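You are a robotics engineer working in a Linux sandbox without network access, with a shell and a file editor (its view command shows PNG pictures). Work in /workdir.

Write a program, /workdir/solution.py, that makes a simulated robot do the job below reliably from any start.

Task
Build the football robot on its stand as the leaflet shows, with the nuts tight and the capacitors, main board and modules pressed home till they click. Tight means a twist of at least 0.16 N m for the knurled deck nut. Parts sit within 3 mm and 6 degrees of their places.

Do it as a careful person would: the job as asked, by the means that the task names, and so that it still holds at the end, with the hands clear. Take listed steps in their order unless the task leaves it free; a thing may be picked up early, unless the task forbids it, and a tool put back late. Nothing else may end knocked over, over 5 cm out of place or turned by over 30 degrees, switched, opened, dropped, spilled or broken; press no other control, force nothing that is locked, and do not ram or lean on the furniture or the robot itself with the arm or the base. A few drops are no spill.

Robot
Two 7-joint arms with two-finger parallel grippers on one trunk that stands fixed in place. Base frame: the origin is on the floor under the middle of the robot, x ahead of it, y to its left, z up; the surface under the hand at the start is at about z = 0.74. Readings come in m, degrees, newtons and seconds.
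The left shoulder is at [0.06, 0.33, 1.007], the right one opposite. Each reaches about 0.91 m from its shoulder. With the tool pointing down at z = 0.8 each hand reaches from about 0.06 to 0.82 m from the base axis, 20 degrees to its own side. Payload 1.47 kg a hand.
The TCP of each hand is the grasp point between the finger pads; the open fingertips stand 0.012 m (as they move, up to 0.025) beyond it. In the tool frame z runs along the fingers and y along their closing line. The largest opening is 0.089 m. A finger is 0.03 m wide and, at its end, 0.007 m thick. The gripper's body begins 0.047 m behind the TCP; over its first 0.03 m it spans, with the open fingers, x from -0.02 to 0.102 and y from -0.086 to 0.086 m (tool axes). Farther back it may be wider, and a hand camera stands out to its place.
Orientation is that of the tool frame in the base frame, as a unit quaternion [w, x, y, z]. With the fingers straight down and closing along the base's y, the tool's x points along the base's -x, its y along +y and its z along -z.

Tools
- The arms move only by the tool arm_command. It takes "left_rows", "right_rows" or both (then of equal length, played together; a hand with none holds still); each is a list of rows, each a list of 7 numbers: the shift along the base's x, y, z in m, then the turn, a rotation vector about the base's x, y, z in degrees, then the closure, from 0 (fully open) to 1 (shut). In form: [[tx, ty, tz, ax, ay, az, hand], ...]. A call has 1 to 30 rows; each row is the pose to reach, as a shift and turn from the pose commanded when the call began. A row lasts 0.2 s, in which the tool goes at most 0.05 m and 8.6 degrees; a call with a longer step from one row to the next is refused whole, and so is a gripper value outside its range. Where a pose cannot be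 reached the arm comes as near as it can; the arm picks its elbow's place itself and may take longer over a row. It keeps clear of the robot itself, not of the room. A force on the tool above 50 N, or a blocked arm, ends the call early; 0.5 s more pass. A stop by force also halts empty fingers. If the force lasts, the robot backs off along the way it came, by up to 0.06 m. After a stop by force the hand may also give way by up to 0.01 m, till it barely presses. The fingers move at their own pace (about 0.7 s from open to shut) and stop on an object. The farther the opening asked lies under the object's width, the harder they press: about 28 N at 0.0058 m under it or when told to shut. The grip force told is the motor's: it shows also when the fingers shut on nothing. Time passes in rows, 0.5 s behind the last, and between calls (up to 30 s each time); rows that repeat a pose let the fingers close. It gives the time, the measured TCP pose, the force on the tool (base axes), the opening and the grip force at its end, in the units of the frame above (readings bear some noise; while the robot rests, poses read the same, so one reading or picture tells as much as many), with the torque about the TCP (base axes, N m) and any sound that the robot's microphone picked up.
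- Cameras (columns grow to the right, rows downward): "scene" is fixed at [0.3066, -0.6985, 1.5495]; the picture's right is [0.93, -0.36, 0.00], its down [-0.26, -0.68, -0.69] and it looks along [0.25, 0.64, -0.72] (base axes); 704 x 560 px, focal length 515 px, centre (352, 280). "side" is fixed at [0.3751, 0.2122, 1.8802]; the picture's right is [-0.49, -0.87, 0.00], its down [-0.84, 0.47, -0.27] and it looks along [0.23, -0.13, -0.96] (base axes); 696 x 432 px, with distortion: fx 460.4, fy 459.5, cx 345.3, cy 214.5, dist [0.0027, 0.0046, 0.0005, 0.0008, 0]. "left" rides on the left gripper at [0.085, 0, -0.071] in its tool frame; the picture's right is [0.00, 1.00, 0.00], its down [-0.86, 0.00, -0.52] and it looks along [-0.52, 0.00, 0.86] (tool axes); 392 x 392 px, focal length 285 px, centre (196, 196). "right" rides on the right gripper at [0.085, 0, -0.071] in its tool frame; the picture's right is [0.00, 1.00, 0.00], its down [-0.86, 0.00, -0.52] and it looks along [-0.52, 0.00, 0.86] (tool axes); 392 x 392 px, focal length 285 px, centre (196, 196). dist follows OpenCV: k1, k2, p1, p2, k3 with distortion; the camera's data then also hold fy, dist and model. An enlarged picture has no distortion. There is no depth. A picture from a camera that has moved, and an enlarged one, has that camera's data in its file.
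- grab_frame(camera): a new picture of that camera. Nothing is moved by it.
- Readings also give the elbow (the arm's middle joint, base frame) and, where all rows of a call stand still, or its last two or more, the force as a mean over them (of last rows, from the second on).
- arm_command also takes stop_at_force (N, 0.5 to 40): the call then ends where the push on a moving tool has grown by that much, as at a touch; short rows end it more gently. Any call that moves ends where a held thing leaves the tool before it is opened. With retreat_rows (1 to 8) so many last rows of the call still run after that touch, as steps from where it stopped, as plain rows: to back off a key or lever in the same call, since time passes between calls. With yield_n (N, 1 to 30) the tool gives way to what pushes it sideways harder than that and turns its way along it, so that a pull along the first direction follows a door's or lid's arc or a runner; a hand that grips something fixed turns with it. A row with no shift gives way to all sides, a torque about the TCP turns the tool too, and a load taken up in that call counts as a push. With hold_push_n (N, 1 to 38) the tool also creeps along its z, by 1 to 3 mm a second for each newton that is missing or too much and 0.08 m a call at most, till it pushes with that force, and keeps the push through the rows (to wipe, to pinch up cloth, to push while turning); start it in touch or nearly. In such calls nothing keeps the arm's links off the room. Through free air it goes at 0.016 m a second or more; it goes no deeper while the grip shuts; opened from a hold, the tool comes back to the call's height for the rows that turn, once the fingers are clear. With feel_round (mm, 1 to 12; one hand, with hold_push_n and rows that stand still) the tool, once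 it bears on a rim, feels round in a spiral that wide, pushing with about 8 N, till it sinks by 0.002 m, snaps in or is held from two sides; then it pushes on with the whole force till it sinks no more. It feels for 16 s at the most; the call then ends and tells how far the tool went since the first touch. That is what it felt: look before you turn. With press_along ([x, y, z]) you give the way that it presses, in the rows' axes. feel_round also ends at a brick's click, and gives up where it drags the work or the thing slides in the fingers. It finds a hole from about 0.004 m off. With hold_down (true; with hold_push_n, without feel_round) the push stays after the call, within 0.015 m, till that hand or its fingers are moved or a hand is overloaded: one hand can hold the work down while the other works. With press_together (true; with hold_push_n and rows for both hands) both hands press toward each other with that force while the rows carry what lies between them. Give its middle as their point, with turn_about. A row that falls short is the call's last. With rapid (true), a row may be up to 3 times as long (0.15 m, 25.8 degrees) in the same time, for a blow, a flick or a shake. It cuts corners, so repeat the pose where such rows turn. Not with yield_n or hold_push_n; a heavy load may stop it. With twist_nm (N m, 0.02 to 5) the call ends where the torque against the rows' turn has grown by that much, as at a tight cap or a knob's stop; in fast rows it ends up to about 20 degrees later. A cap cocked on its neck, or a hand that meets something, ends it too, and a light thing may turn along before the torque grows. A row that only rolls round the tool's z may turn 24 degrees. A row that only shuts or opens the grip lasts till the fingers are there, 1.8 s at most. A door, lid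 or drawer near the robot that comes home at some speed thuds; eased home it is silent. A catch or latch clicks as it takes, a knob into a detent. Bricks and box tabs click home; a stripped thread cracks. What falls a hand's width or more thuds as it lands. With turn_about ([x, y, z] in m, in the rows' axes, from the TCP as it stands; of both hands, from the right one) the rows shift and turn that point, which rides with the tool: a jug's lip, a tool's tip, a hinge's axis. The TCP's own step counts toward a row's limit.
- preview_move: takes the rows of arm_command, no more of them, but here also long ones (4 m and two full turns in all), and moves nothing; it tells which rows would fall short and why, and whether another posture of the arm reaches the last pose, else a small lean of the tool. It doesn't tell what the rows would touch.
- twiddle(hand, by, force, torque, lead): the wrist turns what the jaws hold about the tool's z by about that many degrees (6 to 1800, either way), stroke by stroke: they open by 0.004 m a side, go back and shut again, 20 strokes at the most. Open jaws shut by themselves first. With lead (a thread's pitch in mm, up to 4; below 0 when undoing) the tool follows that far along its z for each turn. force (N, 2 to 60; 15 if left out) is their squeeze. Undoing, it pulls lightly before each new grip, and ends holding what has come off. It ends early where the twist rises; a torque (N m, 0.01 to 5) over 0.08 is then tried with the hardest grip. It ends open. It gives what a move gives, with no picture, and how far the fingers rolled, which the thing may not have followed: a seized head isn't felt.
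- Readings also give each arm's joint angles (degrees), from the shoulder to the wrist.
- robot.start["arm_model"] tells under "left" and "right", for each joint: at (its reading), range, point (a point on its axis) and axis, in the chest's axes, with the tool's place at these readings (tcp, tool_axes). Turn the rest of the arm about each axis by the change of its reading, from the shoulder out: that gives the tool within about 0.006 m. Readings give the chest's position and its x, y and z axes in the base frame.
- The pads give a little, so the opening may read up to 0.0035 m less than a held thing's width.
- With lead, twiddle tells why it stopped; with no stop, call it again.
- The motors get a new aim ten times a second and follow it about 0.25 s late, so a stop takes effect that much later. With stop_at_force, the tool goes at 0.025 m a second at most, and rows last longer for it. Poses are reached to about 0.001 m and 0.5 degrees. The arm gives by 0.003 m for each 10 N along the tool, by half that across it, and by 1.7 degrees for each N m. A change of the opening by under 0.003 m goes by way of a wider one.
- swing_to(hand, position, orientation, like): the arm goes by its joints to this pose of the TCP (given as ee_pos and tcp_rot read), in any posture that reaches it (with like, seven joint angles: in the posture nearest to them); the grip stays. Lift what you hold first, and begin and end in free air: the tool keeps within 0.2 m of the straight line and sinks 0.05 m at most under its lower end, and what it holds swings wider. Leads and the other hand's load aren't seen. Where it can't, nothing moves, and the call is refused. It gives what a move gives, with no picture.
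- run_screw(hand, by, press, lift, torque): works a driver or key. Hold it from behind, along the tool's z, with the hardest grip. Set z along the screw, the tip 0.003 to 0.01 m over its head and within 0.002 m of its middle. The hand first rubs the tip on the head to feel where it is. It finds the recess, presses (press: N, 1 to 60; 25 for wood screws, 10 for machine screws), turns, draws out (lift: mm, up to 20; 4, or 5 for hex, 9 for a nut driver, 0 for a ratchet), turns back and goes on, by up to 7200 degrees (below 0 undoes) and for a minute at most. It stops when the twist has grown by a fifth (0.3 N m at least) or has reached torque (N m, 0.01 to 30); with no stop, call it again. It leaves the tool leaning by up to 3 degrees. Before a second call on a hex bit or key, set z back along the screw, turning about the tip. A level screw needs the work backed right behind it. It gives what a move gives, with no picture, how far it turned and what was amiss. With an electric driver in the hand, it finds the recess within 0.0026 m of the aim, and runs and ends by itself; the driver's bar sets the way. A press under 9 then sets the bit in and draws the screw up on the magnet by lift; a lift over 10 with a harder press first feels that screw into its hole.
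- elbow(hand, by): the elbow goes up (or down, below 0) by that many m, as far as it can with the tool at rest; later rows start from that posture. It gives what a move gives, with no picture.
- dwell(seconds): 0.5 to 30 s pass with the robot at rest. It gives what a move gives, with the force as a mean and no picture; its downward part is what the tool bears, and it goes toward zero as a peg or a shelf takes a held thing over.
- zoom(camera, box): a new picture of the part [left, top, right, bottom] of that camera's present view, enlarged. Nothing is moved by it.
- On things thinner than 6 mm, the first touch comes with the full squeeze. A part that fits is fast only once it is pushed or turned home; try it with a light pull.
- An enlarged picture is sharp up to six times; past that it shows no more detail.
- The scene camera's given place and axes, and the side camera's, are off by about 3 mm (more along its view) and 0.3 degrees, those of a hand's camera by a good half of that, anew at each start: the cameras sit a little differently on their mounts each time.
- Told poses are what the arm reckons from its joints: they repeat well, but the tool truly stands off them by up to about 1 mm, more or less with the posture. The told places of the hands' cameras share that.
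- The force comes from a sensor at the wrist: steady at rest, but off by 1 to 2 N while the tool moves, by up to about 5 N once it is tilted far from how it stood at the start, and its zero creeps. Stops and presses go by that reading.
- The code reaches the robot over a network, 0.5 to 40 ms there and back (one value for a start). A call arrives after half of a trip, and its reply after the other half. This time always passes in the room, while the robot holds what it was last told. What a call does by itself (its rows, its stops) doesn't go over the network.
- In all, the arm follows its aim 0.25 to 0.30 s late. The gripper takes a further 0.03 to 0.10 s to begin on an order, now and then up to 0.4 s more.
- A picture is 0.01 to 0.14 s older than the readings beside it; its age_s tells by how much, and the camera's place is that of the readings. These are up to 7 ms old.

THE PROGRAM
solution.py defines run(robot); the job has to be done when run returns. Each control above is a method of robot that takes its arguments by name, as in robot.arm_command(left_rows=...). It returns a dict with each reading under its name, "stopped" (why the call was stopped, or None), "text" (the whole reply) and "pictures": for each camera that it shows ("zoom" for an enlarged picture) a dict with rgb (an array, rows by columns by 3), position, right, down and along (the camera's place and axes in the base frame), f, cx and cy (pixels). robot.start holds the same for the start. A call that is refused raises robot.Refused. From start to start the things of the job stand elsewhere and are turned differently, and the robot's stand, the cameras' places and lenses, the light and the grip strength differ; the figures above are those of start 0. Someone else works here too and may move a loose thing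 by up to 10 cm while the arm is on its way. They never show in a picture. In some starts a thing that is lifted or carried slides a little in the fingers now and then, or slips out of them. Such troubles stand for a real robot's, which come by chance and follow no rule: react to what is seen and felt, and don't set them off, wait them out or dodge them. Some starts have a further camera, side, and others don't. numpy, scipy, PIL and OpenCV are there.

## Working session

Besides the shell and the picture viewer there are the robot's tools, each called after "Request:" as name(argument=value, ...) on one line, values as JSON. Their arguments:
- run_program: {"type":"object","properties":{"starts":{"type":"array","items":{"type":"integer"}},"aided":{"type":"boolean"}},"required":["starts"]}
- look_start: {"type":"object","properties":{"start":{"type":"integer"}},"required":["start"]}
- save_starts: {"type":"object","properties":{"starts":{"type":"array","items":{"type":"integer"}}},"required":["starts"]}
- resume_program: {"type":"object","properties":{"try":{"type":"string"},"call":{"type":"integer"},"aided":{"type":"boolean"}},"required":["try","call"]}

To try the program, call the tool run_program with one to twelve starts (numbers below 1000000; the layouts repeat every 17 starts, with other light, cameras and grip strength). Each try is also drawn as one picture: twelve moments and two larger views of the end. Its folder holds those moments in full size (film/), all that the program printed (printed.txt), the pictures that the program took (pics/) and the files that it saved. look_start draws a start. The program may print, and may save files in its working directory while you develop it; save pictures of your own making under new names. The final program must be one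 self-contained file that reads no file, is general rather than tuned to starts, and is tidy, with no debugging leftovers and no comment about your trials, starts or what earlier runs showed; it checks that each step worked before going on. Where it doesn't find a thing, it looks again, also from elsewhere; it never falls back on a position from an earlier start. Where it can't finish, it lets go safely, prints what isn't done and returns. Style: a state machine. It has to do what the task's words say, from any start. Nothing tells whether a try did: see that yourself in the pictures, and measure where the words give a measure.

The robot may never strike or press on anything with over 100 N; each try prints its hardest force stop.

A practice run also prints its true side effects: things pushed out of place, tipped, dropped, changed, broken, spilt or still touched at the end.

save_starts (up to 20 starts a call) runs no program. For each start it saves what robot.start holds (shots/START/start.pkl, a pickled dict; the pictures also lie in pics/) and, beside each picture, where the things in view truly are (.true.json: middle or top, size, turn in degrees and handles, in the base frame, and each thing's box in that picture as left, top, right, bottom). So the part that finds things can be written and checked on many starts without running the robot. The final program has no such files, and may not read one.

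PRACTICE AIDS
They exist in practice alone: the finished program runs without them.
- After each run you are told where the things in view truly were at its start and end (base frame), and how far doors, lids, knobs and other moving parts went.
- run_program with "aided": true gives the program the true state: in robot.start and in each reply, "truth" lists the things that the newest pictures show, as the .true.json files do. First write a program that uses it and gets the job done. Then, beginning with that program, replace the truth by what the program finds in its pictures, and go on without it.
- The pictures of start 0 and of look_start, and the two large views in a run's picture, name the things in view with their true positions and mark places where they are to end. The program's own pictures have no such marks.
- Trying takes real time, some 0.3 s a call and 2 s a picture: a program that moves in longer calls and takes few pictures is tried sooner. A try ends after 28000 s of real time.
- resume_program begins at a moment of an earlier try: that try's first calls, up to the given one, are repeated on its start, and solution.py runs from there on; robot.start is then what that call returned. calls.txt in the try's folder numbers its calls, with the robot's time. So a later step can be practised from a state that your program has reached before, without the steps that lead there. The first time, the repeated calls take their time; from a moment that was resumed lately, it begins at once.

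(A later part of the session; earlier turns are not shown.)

```bash
cd /workdir && cat src/60_job.py
```

```text
# ---------------------------------------------------------------- the job

State = enum.Enum("State", "SURVEY CALIBRATE CHOOSE INSPECT PLAN PICK STAGE ALIGN INSERT PRESS SCREW VERIFY "
                           "RECOVER FINISH DONE")


class Job:
    """The state machine: each state is a method that returns the next state."""

    def __init__(self, robot):
        self.robot, self.scene = robot, Scene()
        self.hands = [Hand(robot, "left"), Hand(robot, "right")]
        self.hand, self.steps = self.hands[0], list(STEPS)
        self.thing = self.way = self.held = None
        self.handlings, self.shunned = 0, []

    def run(self, state=State.SURVEY):
        while state is not State.DONE:
            state = self.advance(state)

    def advance(self, state):
        try:
            return getattr(self, state.name.lower())()
        except (Trouble, self.robot.Refused) as trouble:
            print(f"{state.name.lower()}: {trouble}")
            return State.RECOVER

    @property
    def step(self):
        return self.steps[0]

    @property
    def chassis(self):
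        return self.scene.all("chassis")[0]

    @property
    def host(self):
        return self.scene.all(self.step.host)[0]

    # -- getting about

    def use(self, hand):
        """Give the table to this hand."""
        for other in self.hands:
            if other is not hand and apart(other.pose, other.rest)[0] > 20:
                self.hand = other
                self.travel(other.rest)
        self.hand = hand

    def travel(self, goal):
        """Up, across and down to a pose, over all that stands on the table."""
        hand, level = self.hand, self.scene.level(self.thing if self.held is not None else None) + 18
        riders = [(fingers(round(hand.opening)), np.eye(4)), (PALM, np.eye(4))]
        riders += [(self.thing.kind.shape, self.held)] if self.held is not None else []

        def raised(T):
            for _ in range(3):
                T = hand.eased(shift(z=max(level - min(lowest(shape, T @ S) for shape, S in riders), 0)) @ T)
            return T

        hand.go(*map(raised, [hand.pose, *hand.route([goal], 150, 40)]), goal)

    def outlooks(self, hand, point, distance, count):
        """Poses from which the hand's camera sees a point from well different sides."""
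        options, level, bodies = [], self.scene.level() + 15, self.scene.bodies()
        tall = [thing.body for thing in self.scene.things if np.linalg.norm(thing.middle - point) > 0.6 * thing.kind.shape.radius]
        for yaw, pitch, lean in itertools.product(range(0, 360, 20), (-24, -12, 6), (0, 15, 30, 45)):
            T = hand.leaned(viewing(point, yaw, pitch, distance), lean, point)
            eye = (T @ HAND_CAMERA)[:3, 3]
            slant, strain = angle(eye - point, Z), hand.strain(T)
            if strain < 0.9 and slant < 60 and lowest(fingers(89), T) > level:
                hidden = first_hit(tall, eye, unit(point - eye)[None])[0][0] < distance - 25
                options.append((0.4 * strain ** 2 + abs(slant - 36) / 40 + lean / 100 + hidden, eye - point, T))
        chosen = []
        while options and len(chosen) < count:
            best = min(range(len(options)), key=lambda k: options[k][0]
                       - sum(min(angle(options[k][1], sight), 60) for _, sight, _ in chosen) / 30)
            option = options.pop(best)
            if hand_gap(option[2], FULL_OPENING, bodies) > 20:
                chosen.append(option)
        return sorted((T for _, _, T in chosen), key=lambda T: hand.winding(T) * np.sign(-hand.winding(hand.pose)))

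    def look_round(self, point, reach, distance, count, hand=None):
        """Pictures of what lies within reach of a point."""
        hand = hand or min(self.hands, key=lambda hand: np.linalg.norm(point - hand.shoulder) - 40 * (hand is self.hand))
        self.use(hand)
        hand.raise_elbow()
        pictures = []
        for T in self.outlooks(hand, point, distance, count):
            try:
                self.travel(T)
            except Trouble:
                if hand.stopped:
                    raise
            pictures.append(hand.close_up(point[None], reach))
        return pictures

    # -- finding things

    def survey(self):
        pictures = []
        for hand in self.hands:
            self.use(hand)
            for k, y in enumerate((560, 455, 325, 195, 65)):
                x, lean = ((480, 10), (570, -1))[k % 2]
                camera = shift(x, y * hand.side, 1185) @ turn(Y, -lean) @ tool_pose((0, 0, 0), 90 * hand.side, 17)
                hand.go(camera @ shift(*-HAND_CAMERA[:3, 3]))
                pictures += [hand.picture((0, 0, 236, 236)), hand.picture((156, 0, 392, 236))]
            if hand is self.hands[0]:
                hand.go(tool_pose((540, -10, 1120), 0, -30))
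                pictures.append(hand.picture())
        self.scene.find_fixtures(pictures)
        if not self.scene.all("chassis"):
            raise Trouble("the chassis is not to be seen")
        self.scene.take_in(pictures)
        return State.CALIBRATE

    def calibrate(self):
        poses = []
        for hand in self.hands[::-1]:
            middle = self.chassis.pose[:3, 3]
            pictures = self.look_round(middle, 105, 280, 4, hand) + self.look_round(middle, 105, 420, 1, hand)
            poses.append(calibrate(hand.mount, pictures, *self.chassis.body))
        self.chassis.pose = nudge(poses[0], offset(poses[1], poses[0]) / 2)
        return State.CHOOSE

    def loose(self):
        return [thing for thing in self.scene.all(self.step.name) if not thing.seated]

    def choose(self):
        if not self.steps:
            return State.FINISH
        if not self.loose():
            return State.SURVEY
        seat = (self.host.pose @ self.step.seat)[:3, 3]
        self.thing = min(self.loose(), key=lambda thing: np.linalg.norm(thing.middle - seat) - 20 * thing.middle[2])
        return State.INSPECT

    def inspect(self):
        place = self.thing.middle
        for reach, distance in ((self.thing.kind.shape.radius + 45, 270), (190, 400)):
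            self.scene.take_in(self.look_round(place, reach, distance, 3), around(place, reach))
            near = [thing for thing in self.loose() if np.linalg.norm(thing.middle - place) < reach - 20]
            if near:
                self.thing = min(near, key=lambda thing: np.linalg.norm(thing.middle - place))
                return State.PLAN if distance < 300 and np.linalg.norm(self.thing.middle - place) < 30 else State.INSPECT
        return State.CHOOSE

    def plan(self):
        for self.way in Planner(self.scene, self.hands, self.thing, self.step, self.shunned).plans():
            return State.PICK
        raise Trouble(f"there is no way to take the {self.step.name}")

    # -- handling

    def pick(self):
        hand, grip, thing = self.way.hand, self.way.grip, self.thing
        shape, others = thing.kind.shape, self.scene.bodies(thing)
        self.use(hand)
        hand.open_to(self.way.opening)
        self.travel(thing.pose @ grip.tool @ shift(z=-HOVER))
        picture = hand.close_up(apply(thing.pose, shape.corners))
        thing.pose, borne = refine(shape, thing.pose, [picture], (0.8, 0.8, 0.3, 0.3, 0.3, 0.1 if shape.round else 1), others)
        self.log("hover", borne, thing, picture)
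        if borne < 0.5 * thing.borne:
            return State.INSPECT
        tool = thing.pose @ grip.tool
        if not hand.feel_to(tool @ shift(z=-8), tool, force=7):
            raise Trouble("the fingers met something")
        hand.settle(tool)
        hand.open_to(0)
        self.log("grip", hand.opening, grip.width, hand.force)
        if not -4.5 < hand.opening - grip.width < 2:
            raise Trouble(f"the fingers closed to {hand.opening:.0f} mm")
        self.held = centred(inv(hand.pose) @ thing.pose, grip)
        hand.go(shift(z=LIFT) @ hand.pose, pace=0.4)
        self.check_hold()
        return State.ALIGN if self.way.final else State.STAGE

    def check_hold(self, picture=None):
        """See how the part sits in the fingers."""
        hand, shape = self.hand, self.thing.kind.shape
        picture = picture or hand.close_up(apply(hand.pose @ self.held, shape.corners), 6)
        T, borne = refine(shape, picture.tool @ self.held, [picture], (0.7, 0.4, 0.4, 0.4, 1.5, 0.1 if shape.round else 0.5),
                          self.scene.bodies(self.thing), picture.tool)
        self.log("held", borne, offset(inv(picture.tool) @ T, self.held), hand.opening, (picture, shape, T))
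        self.held, self.thing.pose = inv(picture.tool) @ T, T
        return picture

    def let_go(self, extra):
        hand = self.hand
        self.thing.pose, self.held = hand.pose @ self.held, None
        hand.open_to(self.way.grip.width + extra)
        hand.go(hand.pose @ shift(z=-HOVER), pace=0.4)

    def stage(self):
        hand, shape, goal = self.hand, self.thing.kind.shape, self.way.goal
        self.travel(shift(z=25) @ goal @ inv(self.held))
        self.check_hold()
        if hand.feel_to(shift(z=-4) @ goal @ inv(self.held), force=4, stride=2):
            raise Trouble("the part did not come to rest")
        self.log("staged", hand.force, lowest(shape, hand.pose @ self.held))
        self.let_go(10)
        return State.INSPECT

    def refit(self, thing, pictures, width):
        """A level pose of the chassis or of a fitted part, as these pictures show it."""
        shape = CHASSIS if thing is self.chassis else thing.kind.shape
        lean = 1.5 if thing.kind.name == "deck" else 0.1
        T, borne = refine(shape, thing.pose, pictures, (width, width, 0.4, lean, lean, 0.6 * width), self.scene.bodies(thing))
        self.log(thing.kind.name, borne, offset(T, thing.pose), (pictures[-1], shape, T))
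        return levelled(T)

    def track(self, pictures):
        """Follow the robot that is being built as it shifts on its stand."""
        topmost = next((deck for deck in self.scene.all("deck") if deck.seated), self.chassis)
        move = self.refit(topmost, pictures, 1.2) @ inv(topmost.pose)
        for thing in self.scene.things:
            if thing.seated or thing is self.chassis:
                thing.pose = move @ thing.pose
        if self.host is not topmost:
            self.host.pose = self.refit(self.host, pictures, 0.4)

    def align(self):
        hand, step = self.hand, self.step
        in_host = inv(self.host.pose) @ self.way.goal
        self.travel(shift(z=step.rise) @ self.way.goal @ inv(self.held))
        hand.go(shift(z=step.entry + 8) @ self.way.goal @ inv(self.held), pace=0.4)
        pictures = [self.check_hold(), hand.picture((46, 0, 346, 300))]
        self.track(pictures)
        self.way.goal = self.host.pose @ in_host
        return State.INSERT

    def insert(self):
        hand, step = self.hand, self.step
        home = self.way.goal @ inv(self.held)

        def height():
            return (hand.pose @ self.held)[2, 3] - self.way.goal[2, 3]

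        hand.settle(shift(z=step.entry + 4) @ home)
        hand.heard.clear()
        self.log("over", height(), offset(hand.pose, home))
        hand.feel_to(shift(z=-3) @ home, force=5, stride=1.5)
        self.log("down", height(), offset(hand.pose, home), hand.force, bool(hand.stopped), hand.heard, hand.elbow.round())
        if height() > (2.5 if step.finish == "rest" else step.entry - 2):
            hand.play([hand.pose] * 3, hold_push_n=12, feel_round=3, press_along=[0, 0, -1])
            self.log("felt", height(), offset(hand.pose, home), hand.force, hand.text)
        if step.finish == "screw":
            return State.SCREW
        if step.finish == "click":
            return State.PRESS
        self.let_go(5)
        return State.VERIFY

    def press(self):
        hand = self.hand
        if not hand.heard:
            hand.feel_to(shift(z=-18) @ hand.pose, force=15, stride=1.5)
        self.log("pressed", (hand.pose @ self.held)[2, 3] - self.way.goal[2, 3], hand.force, hand.stopped, hand.heard)
        self.let_go(5)
        return State.VERIFY

    def screw(self):
        hand, turned = self.hand, 0
        self.held = None
        for _ in range(4):
            turned += hand.twiddle(1800, 0.25)
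            self.log("twiddle", turned, hand.pose[2, 3] - (self.way.goal @ self.way.grip.tool)[2, 3], hand.text)
            if hand.stopped:
                break
        hand.go(hand.pose @ shift(z=-HOVER), pace=0.4)
        return State.VERIFY

    def verify(self):
        hand, thing, shape = self.hand, self.thing, self.thing.kind.shape
        thing.pose, in_host = self.way.goal, inv(self.host.pose) @ self.way.goal
        picture = hand.picture((46, 0, 346, 300))
        if thing.kind.name != "deck":
            self.track([picture])
        goal = self.host.pose @ in_host
        T, borne = refine(shape, goal, [picture], (1, 1, 1, 2, 2, 2), self.scene.bodies(thing))
        self.log("seated", borne, offset(T, goal), (picture, shape, T))
        thing.pose, thing.seated = pose((*T[:2, 3], goal[2, 3]), levelled(T)[:3, :3]), True
        self.steps.pop(0)
        return State.CHOOSE

    def recover(self):
        return State.DONE

    def finish(self):
        return State.DONE

    def log(self, *what):
        pass


def centred(held, grip):
    """The pose that a part takes in the tool frame as the fingers close on it."""
    meant = held @ grip.tool
    square = pose(meant[:3, 3] * [1, 0, 1]) @ swing(meant[:3, 1], Y) @ pose(rot=meant[:3, :3])
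    return square @ inv(grip.tool)


def run(robot):
    Job(robot).run()
```

```bash
cd /workdir && cat dev/x_dev.py dev/mk.py dev/build.sh dev/data.py dev/mont.py dev/t_plan.py; ls dev runs
```

```text
def run(robot):
    import pickle, time, os, json
    np.set_printoptions(precision=2,suppress=True,linewidth=200)
    RESUME=globals().get('RESUME'); spent={}; cams={}
    class Spy:
        Refused=robot.Refused; n=0; start=dict(robot.start); last=robot.start
        def __getattr__(s,name):
            def f(**k):
                s.n+=1
                t=time.time(); r=getattr(robot,name)(**k); spent[name]=spent.get(name,0)+time.time()-t
                if 'left_ee_pos' in r: s.last=r
                s.truth=r.get('truth') or getattr(s,'truth_',[]); s.truth_=s.truth
                return r
            return f
    spy=Spy(); spy.truth_=spy.truth=[]
    if RESUME:
        d=pickle.loads(RESUME); spy.start=d['start']; spy.n=d['n']
    job=Job(spy); state=State.SURVEY
    def dump(state):
        sc=job.scene; w=job.way
        d=dict(n=spy.n,state=state.name,start={k:v for k,v in spy.start.items() if k not in('pictures','truth')},last={k:v for k,v in spy.last.items() if k not in('pictures','truth')},
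            things=[(t.kind.name,t.pose,t.borne,t.merit,t.seated) for t in sc.things],thing=sc.things.index(job.thing) if job.thing in sc.things else None,
            mounts=[h.mount.error for h in job.hands],closure=[h.closure for h in job.hands],hand=job.hands.index(job.hand),steps=[STEPS.index(s) for s in job.steps],held=job.held,
            way=w and (job.hands.index(w.hand),(w.grip.tool,w.grip.width,w.grip.pitch,w.grip.final),w.opening,w.goal,w.final),
            extra={k:v for k,v in vars(job).items() if isinstance(v,(int,float,bool,np.ndarray)) and k!='held'})
        pickle.dump(d,open(f'state_{spy.n:04d}_{state.name}.pkl','wb'))
    if RESUME:
        sc=job.scene; sc.things=[Thing(KINDS[n],*r) for n,*r in d['things']]; job.thing=None if d['thing'] is None else sc.things[d['thing']]
        for h,m,c in zip(job.hands,d['mounts'],d['closure']): h.mount.error=m; h.closure=c; h.read(d["last"]); h.aim=h.pose
        job.hand=job.hands[d['hand']]; job.steps=[STEPS[k] for k in d['steps']]; job.held=d['held']; spy.last=d['last']; vars(job).update(d['extra'])
        if d['way']: a,g,o,goal,fin=d['way']; job.way=Plan(job.hands[a],Grip(*g),o,goal,fin)
        state=State[d['state']]
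    TN={'drive':'drive unit','solenoid':'kicker solenoid','dribbler':'dribbler head','sleeve':'spacer sleeve','deck':'deck plate','battery':'battery pack','capacitor':'kicker capacitor','nut':'knurled deck nut','board':'main board'}
    def vs_truth(kind,T):
        c=apply(T,kind.shape.middle); tt=[t for t in spy.truth if t['name']==TN.get(kind.name)]
        if not tt: return ''
        t=min(tt,key=lambda t:np.linalg.norm(np.array(t['centre'])*1000-c))
        return f"[truth-est {(np.array(t['centre'])*1000-c).round(1)} tilt {t['tilt']}/{angle(T[:3,2],Z):.0f} yaw {t['yaw']}/{heading(T[:3,0]):.0f}]"
    def save(tag,p,shape,T):
        im=np.ascontiguousarray(p.rgb[...,::-1]); o=Outline(p,shape,T,[t.body for t in job.scene.things if t.kind.shape is not shape])
        if len(o.index):
            for q,s in zip(p.project(o.locate(T)[0])[0],o.signed): cv2.circle(im,tuple(int(round(x*8)) for x in q),7,(0,255,0) if s else (255,0,255),-1,cv2.LINE_AA,3)
        cv2.imwrite(f'v_{spy.n:04d}_{tag}.jpg',im)
    def log(tag,*what):
        out=[]
        for w in what:
            if isinstance(w,tuple) and isinstance(w[0],Picture): save(tag,*w)
            elif isinstance(w,Picture): save(tag,w,*job.thing.body)
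            elif isinstance(w,Thing): out.append(vs_truth(w.kind,w.pose))
            elif isinstance(w,(float,np.floating)): out.append(f'{w:.2f}')
            elif isinstance(w,str): out.append(' '.join(l for l in w.split('\n') if not __import__('re').match(r'(left|right)[_ ](ee|tcp|wrist|mean|open|finger|joint|elbow)|chest|time:',l)))
            else: out.append(str(w))
        print('    ',spy.n,tag,*out,flush=True)
    job.log=log
    def spy_pic(h):
        take=h.picture
        def picture(box=None):
            p=take(box); cv2.imwrite(f'p_{spy.n:04d}.jpg',p.rgb[...,::-1],[cv2.IMWRITE_JPEG_QUALITY,98,cv2.IMWRITE_JPEG_SAMPLING_FACTOR,cv2.IMWRITE_JPEG_SAMPLING_FACTOR_444])
            cams[spy.n]=dict(hand=h.name,told=p.told,tool=p.tool,f=p.f,centre=p.centre,opening=h.opening,truth=spy.truth); return p
        h.picture=picture
    for h in job.hands: spy_pic(h)
    t0=time.time()
    if 'before' in globals(): state=before(job,state,spy) or state
    while state is not State.DONE:
        dump(state); pickle.dump(cams,open('cams.pkl','wb'))
        if 'stop' in globals() and stop(job,state): break
        print(spy.n,state.name,job.step.name if job.steps else '',f't{time.time()-t0:.0f}',flush=True)
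        was=state; state=job.advance(state)
        if was is State.SURVEY: print('   ',' '.join(f'{t.kind.name} {t.merit:.2f}' for t in job.scene.things),'MISSING',[k.name for k in KINDS.values() if job.scene.missing(k)])
        if was is State.CALIBRATE: print('   ',[offset(h.mount.error,np.eye(4)) for h in job.hands],job.chassis.pose[:3,3],heading(job.chassis.pose[:3,0]))
        if was is State.INSPECT and job.thing: print(f'    {job.thing.middle.round(0)} merit {job.thing.merit:.2f} borne {job.thing.borne:.2f}',vs_truth(job.thing.kind,job.thing.pose))
        if was is State.PLAN and state is State.PICK:
            w=job.way; print('   ',w.hand.name,f'w{w.grip.width} p{w.grip.pitch} open {w.opening:.0f} final {w.final} goal {w.goal[:3,3].round(0)}')
    pickle.dump(cams,open('cams.pkl','wb'))
    print('real time',round(time.time()-t0),{k:round(v) for k,v in spent.items()},'cpu',round(time.process_time()))
"""usage: mk.py [RUN CALL] [-s 'stop expr'] [-x extra.py] -> solution.py with the dev harness"""
import sys,glob,subprocess,argparse
a=argparse.ArgumentParser(); a.add_argument('run',nargs='?'); a.add_argument('call',nargs='?',type=int); a.add_argument('-s'); a.add_argument('-x'); a.add_argument('-t'); a=a.parse_args()
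x=''
if a.run:
    fs=sorted(glob.glob(f'/workdir/runs/{a.run}*/**/state_{a.call:04d}_{a.t or "*"}.pkl',recursive=True),key=lambda f:__import__('os').path.getmtime(f)); print(fs[0])
    x+=f'RESUME={open(fs[0],"rb").read()!r}\n'
if a.s: x+=f'def stop(job,state):\n    return {a.s}\n'
if a.x: x+=open(a.x).read()
open('/tmp/x.py','w').write(x+'\n')
subprocess.run(['bash','/workdir/dev/build.sh','/tmp/x.py','dev/x_dev.py'])
#!/bin/bash
# usage: build.sh [extra files...]  -> solution.py = src/*.py + extras
cd /workdir; python - "$@" <<'P'
import sys,glob
parts=[open(f).read().strip('\n') for f in sorted(glob.glob('src/*.py'))+sys.argv[1:]]
open('solution.py','w').write('\n\n\n'.join(parts)+'\n')
P
python -m py_compile solution.py && wc -l solution.py
import sys,glob,json,pickle,os,time; sys.path.insert(0,'/workdir/dev')
from mont import mont
for f in sorted(glob.glob('/workdir/src/[0-3]*.py')): exec(compile(open(f).read(),f,'exec'))
src=open('/workdir/dev/measure.py').read(); exec(src[src.index('def load'):])
np.set_printoptions(precision=2,suppress=True,linewidth=170)
SH={'drive unit':DRIVE,'kicker solenoid':SOLENOID,'dribbler head':DRIBBLER,'spacer sleeve':SLEEVE,'deck plate':DECK,'battery pack':BATTERY,'kicker capacitor':CAPACITOR,'knurled deck nut':NUT,'main board':BOARD}
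def survey_pics(run):
    fs=sorted(glob.glob(f'/workdir/runs/{run}/pics/*zoom.png'))[:16]; MR,ML=Mount(),Mount()
    return [load(f,MR if k<8 else ML) for k,f in enumerate(fs)]
def true_pose(t):
    sh=SH[t['name']]; R=turn(Z,t['yaw'])
    if t['name']=='drive unit' and t['tilt']>90: R=turn(Z,t['yaw']+180)@turn(Y,-t['tilt'])
    elif t['name']=='drive unit': R=R@turn(Y,-t['tilt'])
    return shift(*np.array(t['centre'])*1000)@R@shift(*-sh.middle)
TN={'drive unit':'drive','kicker solenoid':'solenoid','dribbler head':'dribbler','spacer sleeve':'sleeve','deck plate':'deck','battery pack':'battery','kicker capacitor':'capacitor','knurled deck nut':'nut','main board':'board'}
def survey9(run):
    fs=[f for f in sorted(glob.glob(f'/workdir/runs/{run}/pics/*.png')) if '/000_' not in f][:17]; ML,MR=Mount(),Mount()
    pics=[load(f,ML if k<9 else MR) for k,f in enumerate(fs)]
    for p in pics:
        p.tool=p.told@inv(HAND_CAMERA); p.blockers=[(fingers(89),p.tool)]
    return pics
def compare(scene,truth):
    out=[]
    for name,kind in KINDS.items():
        line=''
        for th in scene.all(name):
            T=th.pose; sh=kind.shape; c=th.middle; tt=[t_ for t_ in truth if TN.get(t_['name'])==name]; e=f'{c.round(0)} {heading(T[:3,0]):.0f}' if th.merit<1.2 else ''
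            tilt=angle(T[:3,2],Z)
            if tt:
                t_=min(tt,key=lambda t_:np.linalg.norm(np.array(t_['centre'])*1000-c)); d=np.linalg.norm(c-np.array(t_['centre'])*1000)
                dy=0 if sh.round or tilt>30 else (heading(T[:3,0])-t_['yaw']+180)%360-180
                if name=='dribbler': dy=(dy+90)%180-90
                e=f"" if d<7 and abs(tilt-t_['tilt'])<9 and abs(dy)<9 else f"BAD {c.round(0)} d {d:.0f} tilt {tilt:.0f}/{t_['tilt']} dy {dy:.0f}"
            line+=f' {th.merit:.2f}'+(f' {e},' if e else '')
        out.append(name+(' MISSING' if scene.missing(kind) else '')+line)
    return ' '.join(out)
def run_dir(run): return sorted(glob.glob(f'/workdir/runs/{run}*'))[0]
def state(run,n,kind='*'): return pickle.load(open(glob.glob(f'{run_dir(run)}/state_{n:04d}_{kind}.pkl')[0],'rb'))
def scene_of(d):
    sc=Scene(); sc.things=[Thing(KINDS[n],*r) for n,*r in d['things']]; return sc
def pic(run,n,d):
    c=pickle.load(open(run_dir(run)+'/cams.pkl','rb'))[n]; p=Picture.__new__(Picture); p.rgb=cv2.imread(f'{run_dir(run)}/p_{n:04d}.jpg')[...,::-1].copy()
    p.mount=Mount(); p.mount.error=d['mounts'][c['hand']=='right']; p.f,p.centre,p.told,p.tool,p.truth,p.n=c['f'],c['centre'],c['told'],c['tool'],c['truth'],n
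    p.blockers=[(fingers(round(c['opening'])),p.tool),(PALM_FRONT,p.tool)]; return p
def pics(run,a,b,d): return [pic(run,n,d) for n in sorted(pickle.load(open(run_dir(run)+'/cams.pkl','rb'))) if a<n<=b]
import sys, cv2, numpy as np
def mont(files, cols, out, size=None, label=True):
    ims=[cv2.imread(f) if isinstance(f,str) else f for f in files]
    if size: ims=[cv2.resize(i,(size,int(i.shape[0]*size/i.shape[1])),interpolation=cv2.INTER_AREA if size<i.shape[1] else cv2.INTER_CUBIC) for i in ims]
    h=max(i.shape[0] for i in ims); w=max(i.shape[1] for i in ims)
    rows=(len(ims)+cols-1)//cols
    M=np.zeros((rows*h,cols*w,3),np.uint8)
    for k,i in enumerate(ims):
        i=i.copy()
        if label and isinstance(files[k],str): cv2.putText(i,files[k].split('/')[-1][:-4],(3,12),0,0.4,(0,255,255),1)
        M[k//cols*h:k//cols*h+i.shape[0],k%cols*w:k%cols*w+i.shape[1]]=i
    cv2.imwrite(out,M)
if __name__=='__main__':
    mont(sys.argv[3:], int(sys.argv[1]), '/tmp/m.png', int(sys.argv[2]) or None)
import os; os.environ['OMP_NUM_THREADS']=os.environ['OPENBLAS_NUM_THREADS']='1'
exec(open('/workdir/dev/data.py').read())
for f in sorted(glob.glob('/workdir/src/[45]*.py')): exec(compile(open(f).read(),f,'exec'))
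class R: start=pickle.load(open('/workdir/shots/0/start.pkl','rb'))
hands=[Hand(R,'left'),Hand(R,'right')]
for run in sys.argv[1:]:
    sc=Scene(); sc.things=[Thing(KINDS[n],T) for n,T in pickle.load(open(f'/tmp/{run}.pkl','rb'))]; print(run)
    for step in STEPS:
        th=[t for t in sc.all(step.name) if not t.seated]
        if not th: continue
        th=th[0]; line=''
        for k in range(4):
            t=time.time(); P=Planner(sc,hands,th,step,()); p=next(P.plans(),None)
            if p is None: line+=f' NO PLAN {th.middle.round(0)} tilt {angle(th.pose[:3,2],Z):.0f} t{time.time()-t:.1f}'; break
            a,b=th.pose@p.grip.tool,p.goal@p.grip.tool
            line+=f" [{p.hand.name[0]} w{p.grip.width:.0f} p{p.grip.pitch} lean {angle(a[:3,2],-Z):.0f}>{angle(b[:3,2],-Z):.0f} room {P.room(a,p.grip.width,th.pose,(16,10,6))[1]:.1f}>{P.room(b,p.grip.width,p.goal,(5,) if p.final else (10,))[1]:.1f} s {p.hand.strain(a):.1f}>{p.hand.strain(b):.1f} t{time.time()-t:.1f}]"
            th.pose=p.goal
            if p.final: break
        th.pose=sc.all('chassis')[0].pose@step.seat; th.seated=True
        print(' ',step.name,line,flush=True)
dev:
base.py
build.sh
data.py
fit0.py
fit1.py
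fit2.py
fit3.py
measure.py
mk.py
mont.py
ortho.py
shapes0.py
t_plan.py
t_search.py
truth.py
ts.sh
x_dev.py
x_survey.py

runs:
002_start0
003_start0
004_start13
005_start13
006_start13
007_start0
007_start1
007_start2
007_start4
007_start5
007_start7
008_start0
008_start1
009_start17
009_start18
009_start19
009_start20
009_start21
009_start22
009_start23
009_start24
009_start25
010_start0
011_start0
012_start0
013_start0
014_start0
015_start0
```

View /workdir/start0/pics/000_scene.png

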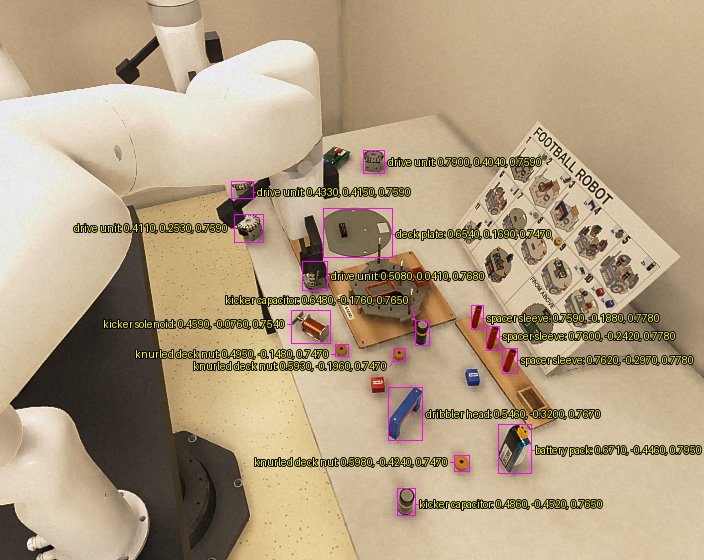

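```bash
cd /workdir && ls runs/015_start0 | tr '\n' ' '; echo; cat runs/015_start0/printed.txt | cut -c1-220 | head -120
```

```text
calls.txt cams.pkl film film.png p_0543.jpg p_0545.jpg p_0547.jpg p_0549.jpg p_0552.jpg p_0560.jpg p_0563.jpg p_0564.jpg p_0574.jpg p_0576.jpg p_0578.jpg p_0580.jpg p_0583.jpg p_0591.jpg p_0593.jpg p_0598.jpg p_0600.jpg p_0602.jpg p_0606.jpg p_0614.jpg p_0618.jpg p_0619.jpg p_0629.jpg p_0631.jpg p_0633.jpg p_0636.jpg p_0640.jpg p_0648.jpg p_0652.jpg p_0653.jpg p_0661.jpg p_0665.jpg p_0667.jpg p_0669.jpg p_0672.jpg p_0680.jpg p_0683.jpg p_0684.jpg p_0692.jpg p_0694.jpg p_0696.jpg p_0699.jpg p_0702.jpg p_0708.jpg p_0711.jpg p_0712.jpg p_0718.jpg p_0720.jpg p_0723.jpg p_0725.jpg p_0728.jpg p_0733.jpg p_0736.jpg p_0737.jpg p_0746.jpg pics printed.txt solution.py state_0538_SCREW.pkl state_0542_VERIFY.pkl state_0543_CHOOSE.pkl state_0543_INSPECT.pkl state_0549_PICK.pkl state_0549_PLAN.pkl state_0560_ALIGN.pkl state_0564_INSERT.pkl state_0570_SCREW.pkl state_0573_VERIFY.pkl state_0574_CHOOSE.pkl state_0574_INSPECT.pkl state_0580_PICK.pkl state_0580_PLAN.pkl state_0591_STAGE.pkl state_0596_INSPECT.pkl state_0602_PICK.pkl state_0602_PLAN.pkl state_0614_ALIGN.pkl state_0619_INSERT.pkl state_0625_SCREW.pkl state_0628_VERIFY.pkl state_0629_CHOOSE.pkl state_0629_INSPECT.pkl state_0636_PICK.pkl state_0636_PLAN.pkl state_0648_ALIGN.pkl state_0653_INSERT.pkl state_0658_PRESS.pkl state_0660_VERIFY.pkl state_0661_CHOOSE.pkl state_0661_INSPECT.pkl state_0669_PICK.pkl state_0669_PLAN.pkl state_0680_ALIGN.pkl state_0684_INSERT.pkl state_0689_PRESS.pkl state_0691_VERIFY.pkl state_0692_CHOOSE.pkl state_0692_INSPECT.pkl state_0699_PICK.pkl state_0699_PLAN.pkl state_0708_ALIGN.pkl state_0712_INSERT.pkl state_0715_PRESS.pkl state_0717_VERIFY.pkl state_0718_CHOOSE.pkl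 state_0718_INSPECT.pkl state_0725_PICK.pkl state_0725_PLAN.pkl state_0733_ALIGN.pkl state_0737_INSERT.pkl state_0745_VERIFY.pkl state_0746_CHOOSE.pkl state_0746_FINISH.pkl v_0543_chassis.jpg v_0543_deck.jpg v_0543_seated.jpg v_0552_hover.jpg v_0560_held.jpg v_0563_held.jpg v_0564_chassis.jpg v_0564_deck.jpg v_0574_chassis.jpg v_0574_deck.jpg v_0574_seated.jpg v_0583_hover.jpg v_0591_held.jpg v_0593_held.jpg v_0606_hover.jpg v_0614_held.jpg v_0618_held.jpg v_0619_chassis.jpg v_0619_deck.jpg v_0629_chassis.jpg v_0629_deck.jpg v_0629_seated.jpg v_0640_hover.jpg v_0648_held.jpg v_0652_held.jpg v_0653_deck.jpg v_0661_deck.jpg v_0661_seated.jpg v_0672_hover.jpg v_0680_held.jpg v_0683_held.jpg v_0684_board.jpg v_0684_deck.jpg v_0692_board.jpg v_0692_deck.jpg v_0692_seated.jpg v_0702_hover.jpg v_0708_held.jpg v_0711_held.jpg v_0712_board.jpg v_0712_deck.jpg v_0718_board.jpg v_0718_deck.jpg v_0718_seated.jpg v_0728_hover.jpg v_0733_held.jpg v_0736_held.jpg v_0737_deck.jpg v_0746_deck.jpg v_0746_seated.jpg 
538 SCREW nut t0
     539 twiddle 1040.00 3.02 fingers rolled: 1040.0 strokes: 7
     540 twiddle 2110.00 -0.78 fingers rolled: 1070.0 strokes: 7
     541 twiddle 2244.00 -1.28 fingers rolled: 134.0 strokes: 3 stopped: the twist at the wrist rose to the torque asked for
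542 VERIFY nut t240
     543 deck 0.50 [ 1.1   1.65  0.19  0.18  0.19 -0.31]
     543 chassis 0.45 [-0.06 -0.01  0.    0.    0.    0.  ]
     543 seated 0.66 [-0.08 -1.65 -0.78  0.49  0.16 -0.  ]
543 CHOOSE nut t241
543 INSPECT nut t241
    [ 494. -148.  747.] merit 1.62 borne 0.58 [truth-est [ 0.6 -0.3  0.2] tilt 0/0 yaw -116.0/86]
549 PLAN nut t253
    right w22.6 p0 open 33 final True goal [ 645. -124.  828.]
549 PICK nut t254
     552 hover 0.49 [truth-est [ 0.8 -1.   0.3] tilt 0/0 yaw -116.0/86]
     558 grip 22.70 22.60 [-0.66 -0.04  0.48]
     560 held 0.50 [ 0.19 -0.36  0.06 -0.02 -0.04 -0.  ] 22.70
560 ALIGN nut t271
     563 held 0.47 [ 0.01 -0.07  0.   -0.01 -0.07 -0.  ] 22.70
     564 deck 0.45 [-0.6   0.97 -0.01 -0.27 -0.26 -0.42]
     564 chassis 0.35 [-0.01 -0.    0.   -0.   -0.   -0.  ]
564 INSERT nut t277
     568 over 16.65 [ 0.05  0.14 16.65 -0.26  0.19  0.22]
     569 down 13.25 [ 0.55  0.24 13.25 -0.26  0.19  0.22] [-0.4 -0.2  0.9] True [] [ 262. -274. 1219.]
     570 felt 5.84 [-3.15 -1.06  5.85 -0.35 -0.12 -0.35] [-1.03 -0.74  7.5 ] the right tool went since the first touch: [-0.0039, -0.0013, -0.0074] stopped in row 3 (right hand): it sank and bears again, or is held from 
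570 SCREW nut t309
     571 twiddle 1120.00 1.68 fingers rolled: 1120.0 strokes: 7
     572 twiddle 2140.00 0.28 fingers rolled: 1020.0 strokes: 8 stopped: the twist at the wrist rose to the torque asked for
573 VERIFY nut t509
     574 deck 0.55 [ 0.32 -1.76 -0.07  0.78  0.41 -0.09]
     574 chassis 0.27 [-0.03  0.02  0.01  0.    0.   -0.01]
     574 seated 0.12 [-0.2   0.09  0.05 -0.06 -0.09 -0.  ]
574 CHOOSE nut t510
574 INSPECT nut t510
    [ 597. -423.  747.] merit 1.65 borne 0.61 [truth-est [ 0.7 -1.1  0.2] tilt 0/1 yaw 134.0/171]
580 PLAN nut t523
    right w22.6 p0 open 39 final False goal [439. -50. 740.]
580 PICK nut t529
     583 hover 0.51 [truth-est [ 0.3 -1.5  0.2] tilt 0/1 yaw 134.0/171]
     589 grip 22.70 22.60 [-0.44 -0.02  0.52]
     591 held 0.53 [ 0.41 -0.34  0.16 -0.01  0.01  0.  ] 22.70
591 STAGE nut t548
     593 held 0.57 [ 0.02 -0.08  0.03 -0.01  0.07  0.  ] 22.70
     594 staged [0.1 0.2 0.5] 739.72
596 INSPECT nut t561
    [438. -51. 746.] merit 1.61 borne 0.56 [truth-est [ 1.1 -0.3  0.5] tilt 0/0 yaw 84.0/120]
602 PLAN nut t575
    left w22.6 p0 open 39 final True goal [646.  27. 828.]
602 PICK nut t576
     606 hover 0.51 [truth-est [ 0.3 -0.1  0.5] tilt 0/0 yaw 84.0/120]
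     612 grip 22.70 22.60 [-0.56 -0.76 -0.53]
     614 held 0.61 [-0.4  -0.12 -0.2  -0.01 -0.09 -0.  ] 22.70
614 ALIGN nut t605
     618 held 0.70 [-0.02 -0.04 -0.06 -0.    0.02  0.  ] 22.70
     619 deck 0.69 [ 0.32 -0.64  0.    0.16  0.01  0.04]
     619 chassis 0.36 [-0.08 -0.2   0.08 -0.    0.    0.02]
619 INSERT nut t616
     623 over 14.90 [ 0.39  0.64 14.9   0.2   0.16  0.1 ]
     624 down 13.00 [ 0.29  0.84 13.    0.2   0.16  0.1 ] [-0.5 -0.8 -0.4] True [] [ 233.  121. 1129.]
     625 felt 5.80 [ 2.89 -1.56  5.8   0.36  0.12  0.  ] [-1.54 -0.09  6.64] the left tool went since the first touch: [0.0022, -0.0024, -0.0073] stopped in row 3 (left hand): it sank and bears again, or is held from two
625 SCREW nut t637
     626 twiddle 1140.00 3.57 fingers rolled: 1140.0 strokes: 7
     627 twiddle 2189.00 1.47 fingers rolled: 1049.0 strokes: 8 stopped: the twist at the wrist rose to the torque asked for
628 VERIFY nut t922
     629 deck 0.58 [ 0.02  0.69  0.01 -0.68  0.14 -0.81]
     629 chassis 0.00 [0. 0. 0. 0. 0. 0.]
     629 seated 0.69 [ 2.02 -1.32 -0.64  0.35  0.81 -0.  ]
629 CHOOSE board t923
629 INSPECT board t923
    [694. 465. 755.] merit 1.53 borne 0.61 [truth-est [ 0.9  0.2 -0.3] tilt 0/0 yaw 37.0/37]
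636 PLAN board t941
    left w22.1 p0 open 38 final True goal [608. -48. 828.]
636 PICK board t941
     640 hover 0.59 [truth-est [ 0.5  0.  -0.4] tilt 0/0 yaw 37.0/37]
     646 grip 22.10 22.10 [-0.88 -0.77 -0.45]
     648 held 0.70 [ 0.07 -0.19  0.05  0.09  0.08  0.02] 22.10
648 ALIGN board t958
     652 held 0.55 [ 0.02 -0.01 -0.01  0.   -0.22  0.03] 22.10
     653 deck 0.68 [-0.26 -0.62  0.05 -0.02 -0.04 -1.38]
653 INSERT board t967
     657 over 14.36 [ 0.1  -0.17 14.36 -0.43  0.02  0.41]
     658 down 1.06 [-0.1   0.13  1.06  0.02 -0.22 -0.05] [-1.3  0.  -1.6] True ['heard: snap'] [ 294.  237. 1165.]
658 PRESS board t976
     658 pressed 1.06 [-1.3  0.  -1.6] stopped in row 13 (left hand): the force on the tool changed by as much as was asked; the commanded pose now lies on the row's line, as far along as the tool got ['heard: snap']
660 VERIFY board t978
     661 deck 0.71 [-0.25 -0.17  0.02  0.05 -0.04 -0.31]
     661 seated 0.61 [ 0.24  0.08  0.84 -0.2  -0.35  0.25]
661 CHOOSE gyro t979
661 INSPECT gyro t979
    [ 530. -242.  748.] merit 1.74 borne 0.72 
669 PLAN gyro t1000
    right w22.8 p0 open 39 final True goal [606. -81. 842.]
669 PICK gyro t1000
     672 hover 0.74 
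     678 grip 22.70 22.80 [-0.14  0.04  0.14]
     680 held 0.53 [ 0.04 -0.33  0.11 -0.03  0.04 -0.  ] 22.70
680 ALIGN gyro t1016
     683 held 0.67 [ 0.33 -0.04  0.15  0.01  0.79  0.01] 22.70
     684 deck 0.63 [-0.47  0.41  0.04  0.2   0.14 -0.1 ]
     684 board 0.63 [-0.25  0.24  0.23 -0.    0.    0.15]
684 INSERT gyro t1031
     687 over 9.59 [-0.01  0.29  9.59  0.03 -0.13 -0.08]
     688 down 5.39 [ 0.19  0.39  5.39 -0.05 -0.2   0.56] [0.5 0.9 0.3] True [] [ 254. -290. 1229.]
     689 felt 1.29 [ 0.09  0.49  1.29 -0.06 -0.53  0.57] [-1.03  0.38  6.04] the right tool went since the first touch: [-0.0001, 0.0, -0.0036] heard: snap stopped in row 3 (right hand): it sank and bears again, or is he
689 PRESS gyro t1055
     689 pressed 1.29 [-1.03  0.38  6.04] stopped in row 3 (right hand): it sank and bears again, or is held from two sides; the commanded pose is now the measured one ['heard: snap']
691 VERIFY gyro t1059
     692 deck 0.56 [ 0.11  0.09 -0.02  0.05 -0.05  0.12]
     692 board 0.62 [ 0.1  -0.38  0.22 -0.   -0.    0.04]
     692 seated 0.74 [ 0.01 -0.62 -0.31 -1.21  0.12 -0.17]
692 CHOOSE radio t1060
692 INSPECT radio t1060
    [ 696. -289.  748.] merit 1.79 borne 0.75 
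699 PLAN radio t1075
    right w25.8 p0 open 42 final True goal [609. -15. 843.]
699 PICK radio t1075
     702 hover 0.76 
     706 grip 25.50 25.80 [-0.13  0.14  0.02]
     708 held 0.71 [-0.25 -0.37  0.08 -0.03 -0.13 -0.04] 25.50
708 ALIGN radio t1090
```

```bash
cd /workdir/runs/015_start0 && python ../../dev/mont.py 3 500 p_0543.jpg p_0563.jpg p_0564.jpg p_0574.jpg p_0618.jpg p_0619.jpg
```

```text
(no output)
```

View /tmp/m.png

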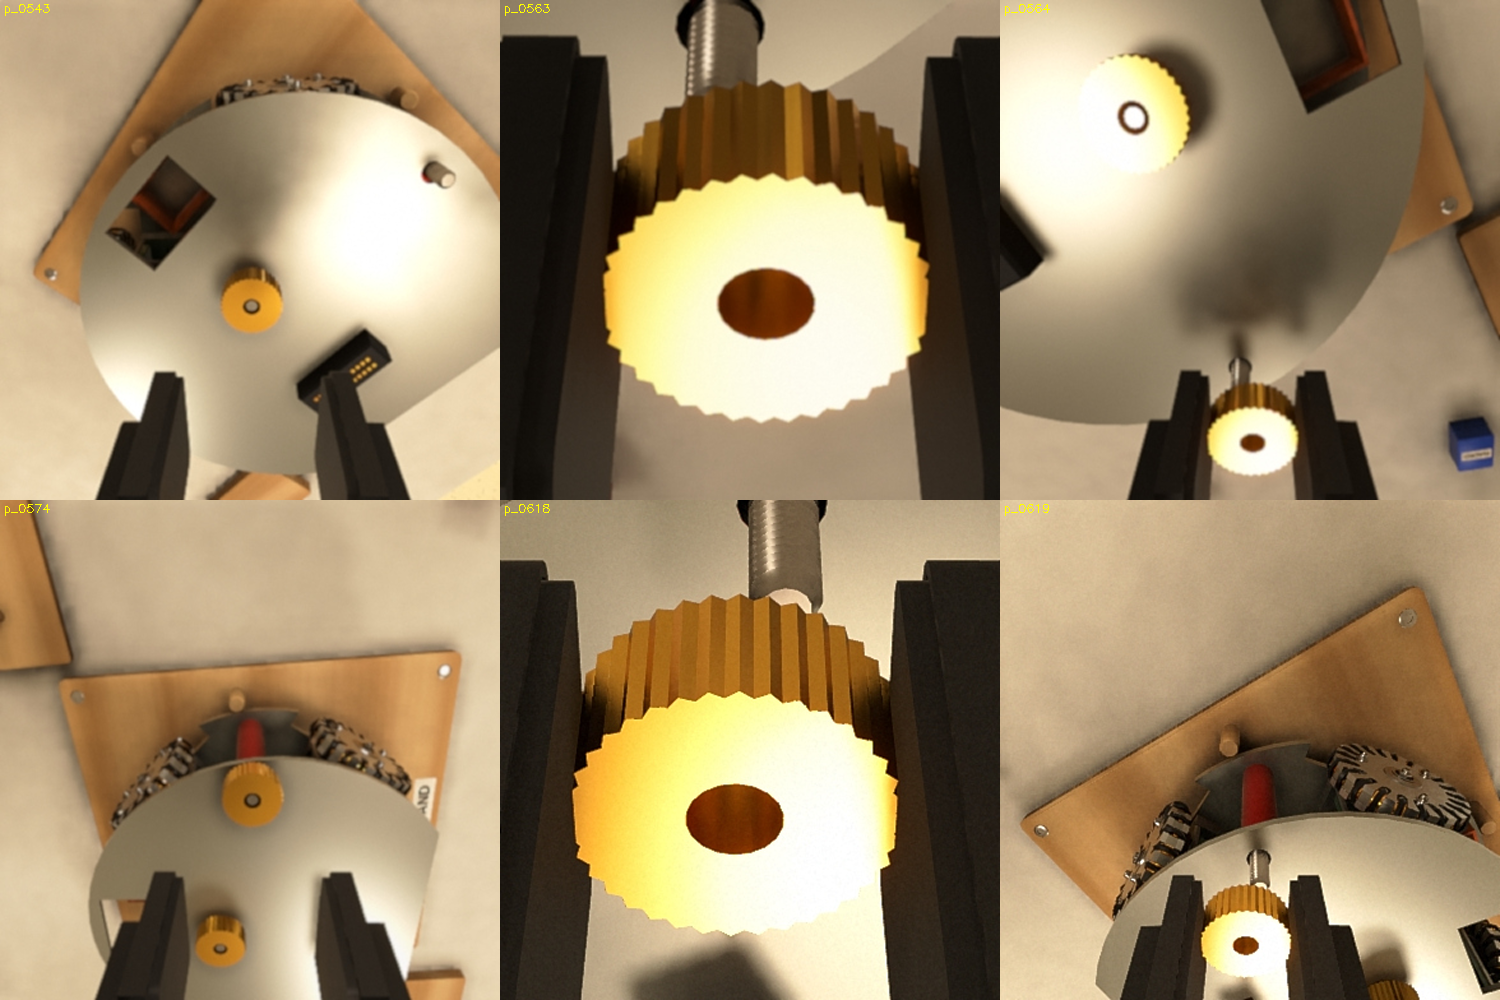

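```bash
cd /workdir/runs && for d in 008* 009* 007* 010* 011* 013* 015*; do echo $d $(stat -c %y $d/solution.py 2>/dev/null | cut -c12-19) $(ls $d/pics | wc -l) $(stat -c %y $d/pics/$(ls $d/pics | head -1) | cut -c12-19) $(stat -c %y $d/pics/$(ls $d/pics | tail -1) | cut -c12-19) $(stat -c %y $d/film.png | cut -c12-19); done; nproc; free -g; ps aux --sort=-%cpu | head -8; du -sh /workdir/runs; df -h /workdir | tail -1; tail -3 010_start0/printed.txt; tail -2 011_start0/printed.txt;  tail -2 013_start0/printed.txt; tail -2 015_start0/printed.txt
```

```text
008_start0 13:17:18 42 00:00:00 00:00:00 00:00:00
008_start1 13:17:17 42 00:00:00 00:00:00 00:00:00
009_start17 13:19:02 42 00:00:00 00:00:00 00:00:00
009_start18 13:19:04 42 00:00:00 00:00:00 00:00:00
009_start19 13:19:04 42 00:00:00 00:00:00 00:00:00
009_start20 13:19:32 42 00:00:00 00:00:00 00:00:00
009_start21 13:19:03 42 00:00:00 00:00:00 00:00:00
009_start22 13:19:55 42 00:00:00 00:00:00 00:00:00
009_start23 13:19:28 42 00:00:00 00:00:00 00:00:00
009_start24 13:19:30 42 00:00:00 00:00:00 00:00:00
009_start25 13:19:30 42 00:00:00 00:00:00 00:00:00
007_start0 12:58:33 40 00:00:00 00:00:00 00:00:00
007_start1 12:57:56 40 00:00:00 00:00:00 00:00:00
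007_start2 12:58:36 40 00:00:00 00:00:00 00:00:00
007_start4 12:57:53 40 00:00:00 00:00:00 00:00:00
007_start5 12:57:56 40 00:00:00 00:00:00 00:00:00
007_start7 12:57:55 40 00:00:00 00:00:00 00:00:00
010_start0 14:04:56 118 00:00:00 00:00:00 00:00:00
011_start0 14:22:54 112 00:00:00 00:00:00 00:00:00
013_start0 15:13:23 114 00:00:00 00:00:00 00:00:00
015_start0 15:48:57 110 00:00:00 00:00:00 00:00:00
2
               total        used        free      shared  buff/cache   available
Mem:               3           0           3           0           0           3
Swap:              0           0           0
USER       PID %CPU %MEM    VSZ   RSS TTY      STAT START   TIME COMMAND
agent     4011  1.8  0.0   5704  2968 ?        S    16:26   0:00 bash /dev/fd/3
root         1  0.2  0.3  65684 13380 ?        S<Ll 12:25   0:36 /process_api --firecracker-init --addr 0.0.0.0:2024 --max-ws-buffer-size 32768 --block-local-connections --log-vsock-port 5002 --control-vsock-port 5001 --listen-vsock-port 2024 --tcp-readiness-only --auth-required
root      2999  0.2  0.0      0     0 ?        I    14:21   0:17 [kdamond.0]
root        43  0.0  0.0      0     0 ?        SN   12:25   0:02 [khugepaged]
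root      3207  0.0  0.0      0     0 ?        I    15:01   0:00 [kworker/0:2-events]
270M	/workdir/runs
/dev/vda        252G  2.0G   80G   3% /
     150 felt 0.07 [-1.37  2.27  0.1   0.1  -0.32  0.8 ] [-0.41 -0.59  5.28] [ 0.05 -0.07  0.02] 
152 VERIFY drive t398
     153 seated 0.58 [-0.79  0.41 -0.56 -0.05 -0.72  0.81]
press: the right hand fell short by 11 mm and 1 degrees
353 RECOVER capacitor t519
     537 over 16.02 [-0.39  0.24 16.02  0.02  0.13  0.08]
     538 down 6.62 [ 0.11 -0.36  6.62  0.02  0.13  0.08] [-0.1  0.2  0.6] True [] [ 241. -124. 1123.]
746 FINISH  t1193
real time 1193 {'twiddle': 720, 'arm_command': 417, 'zoom': 33} cpu 24
```

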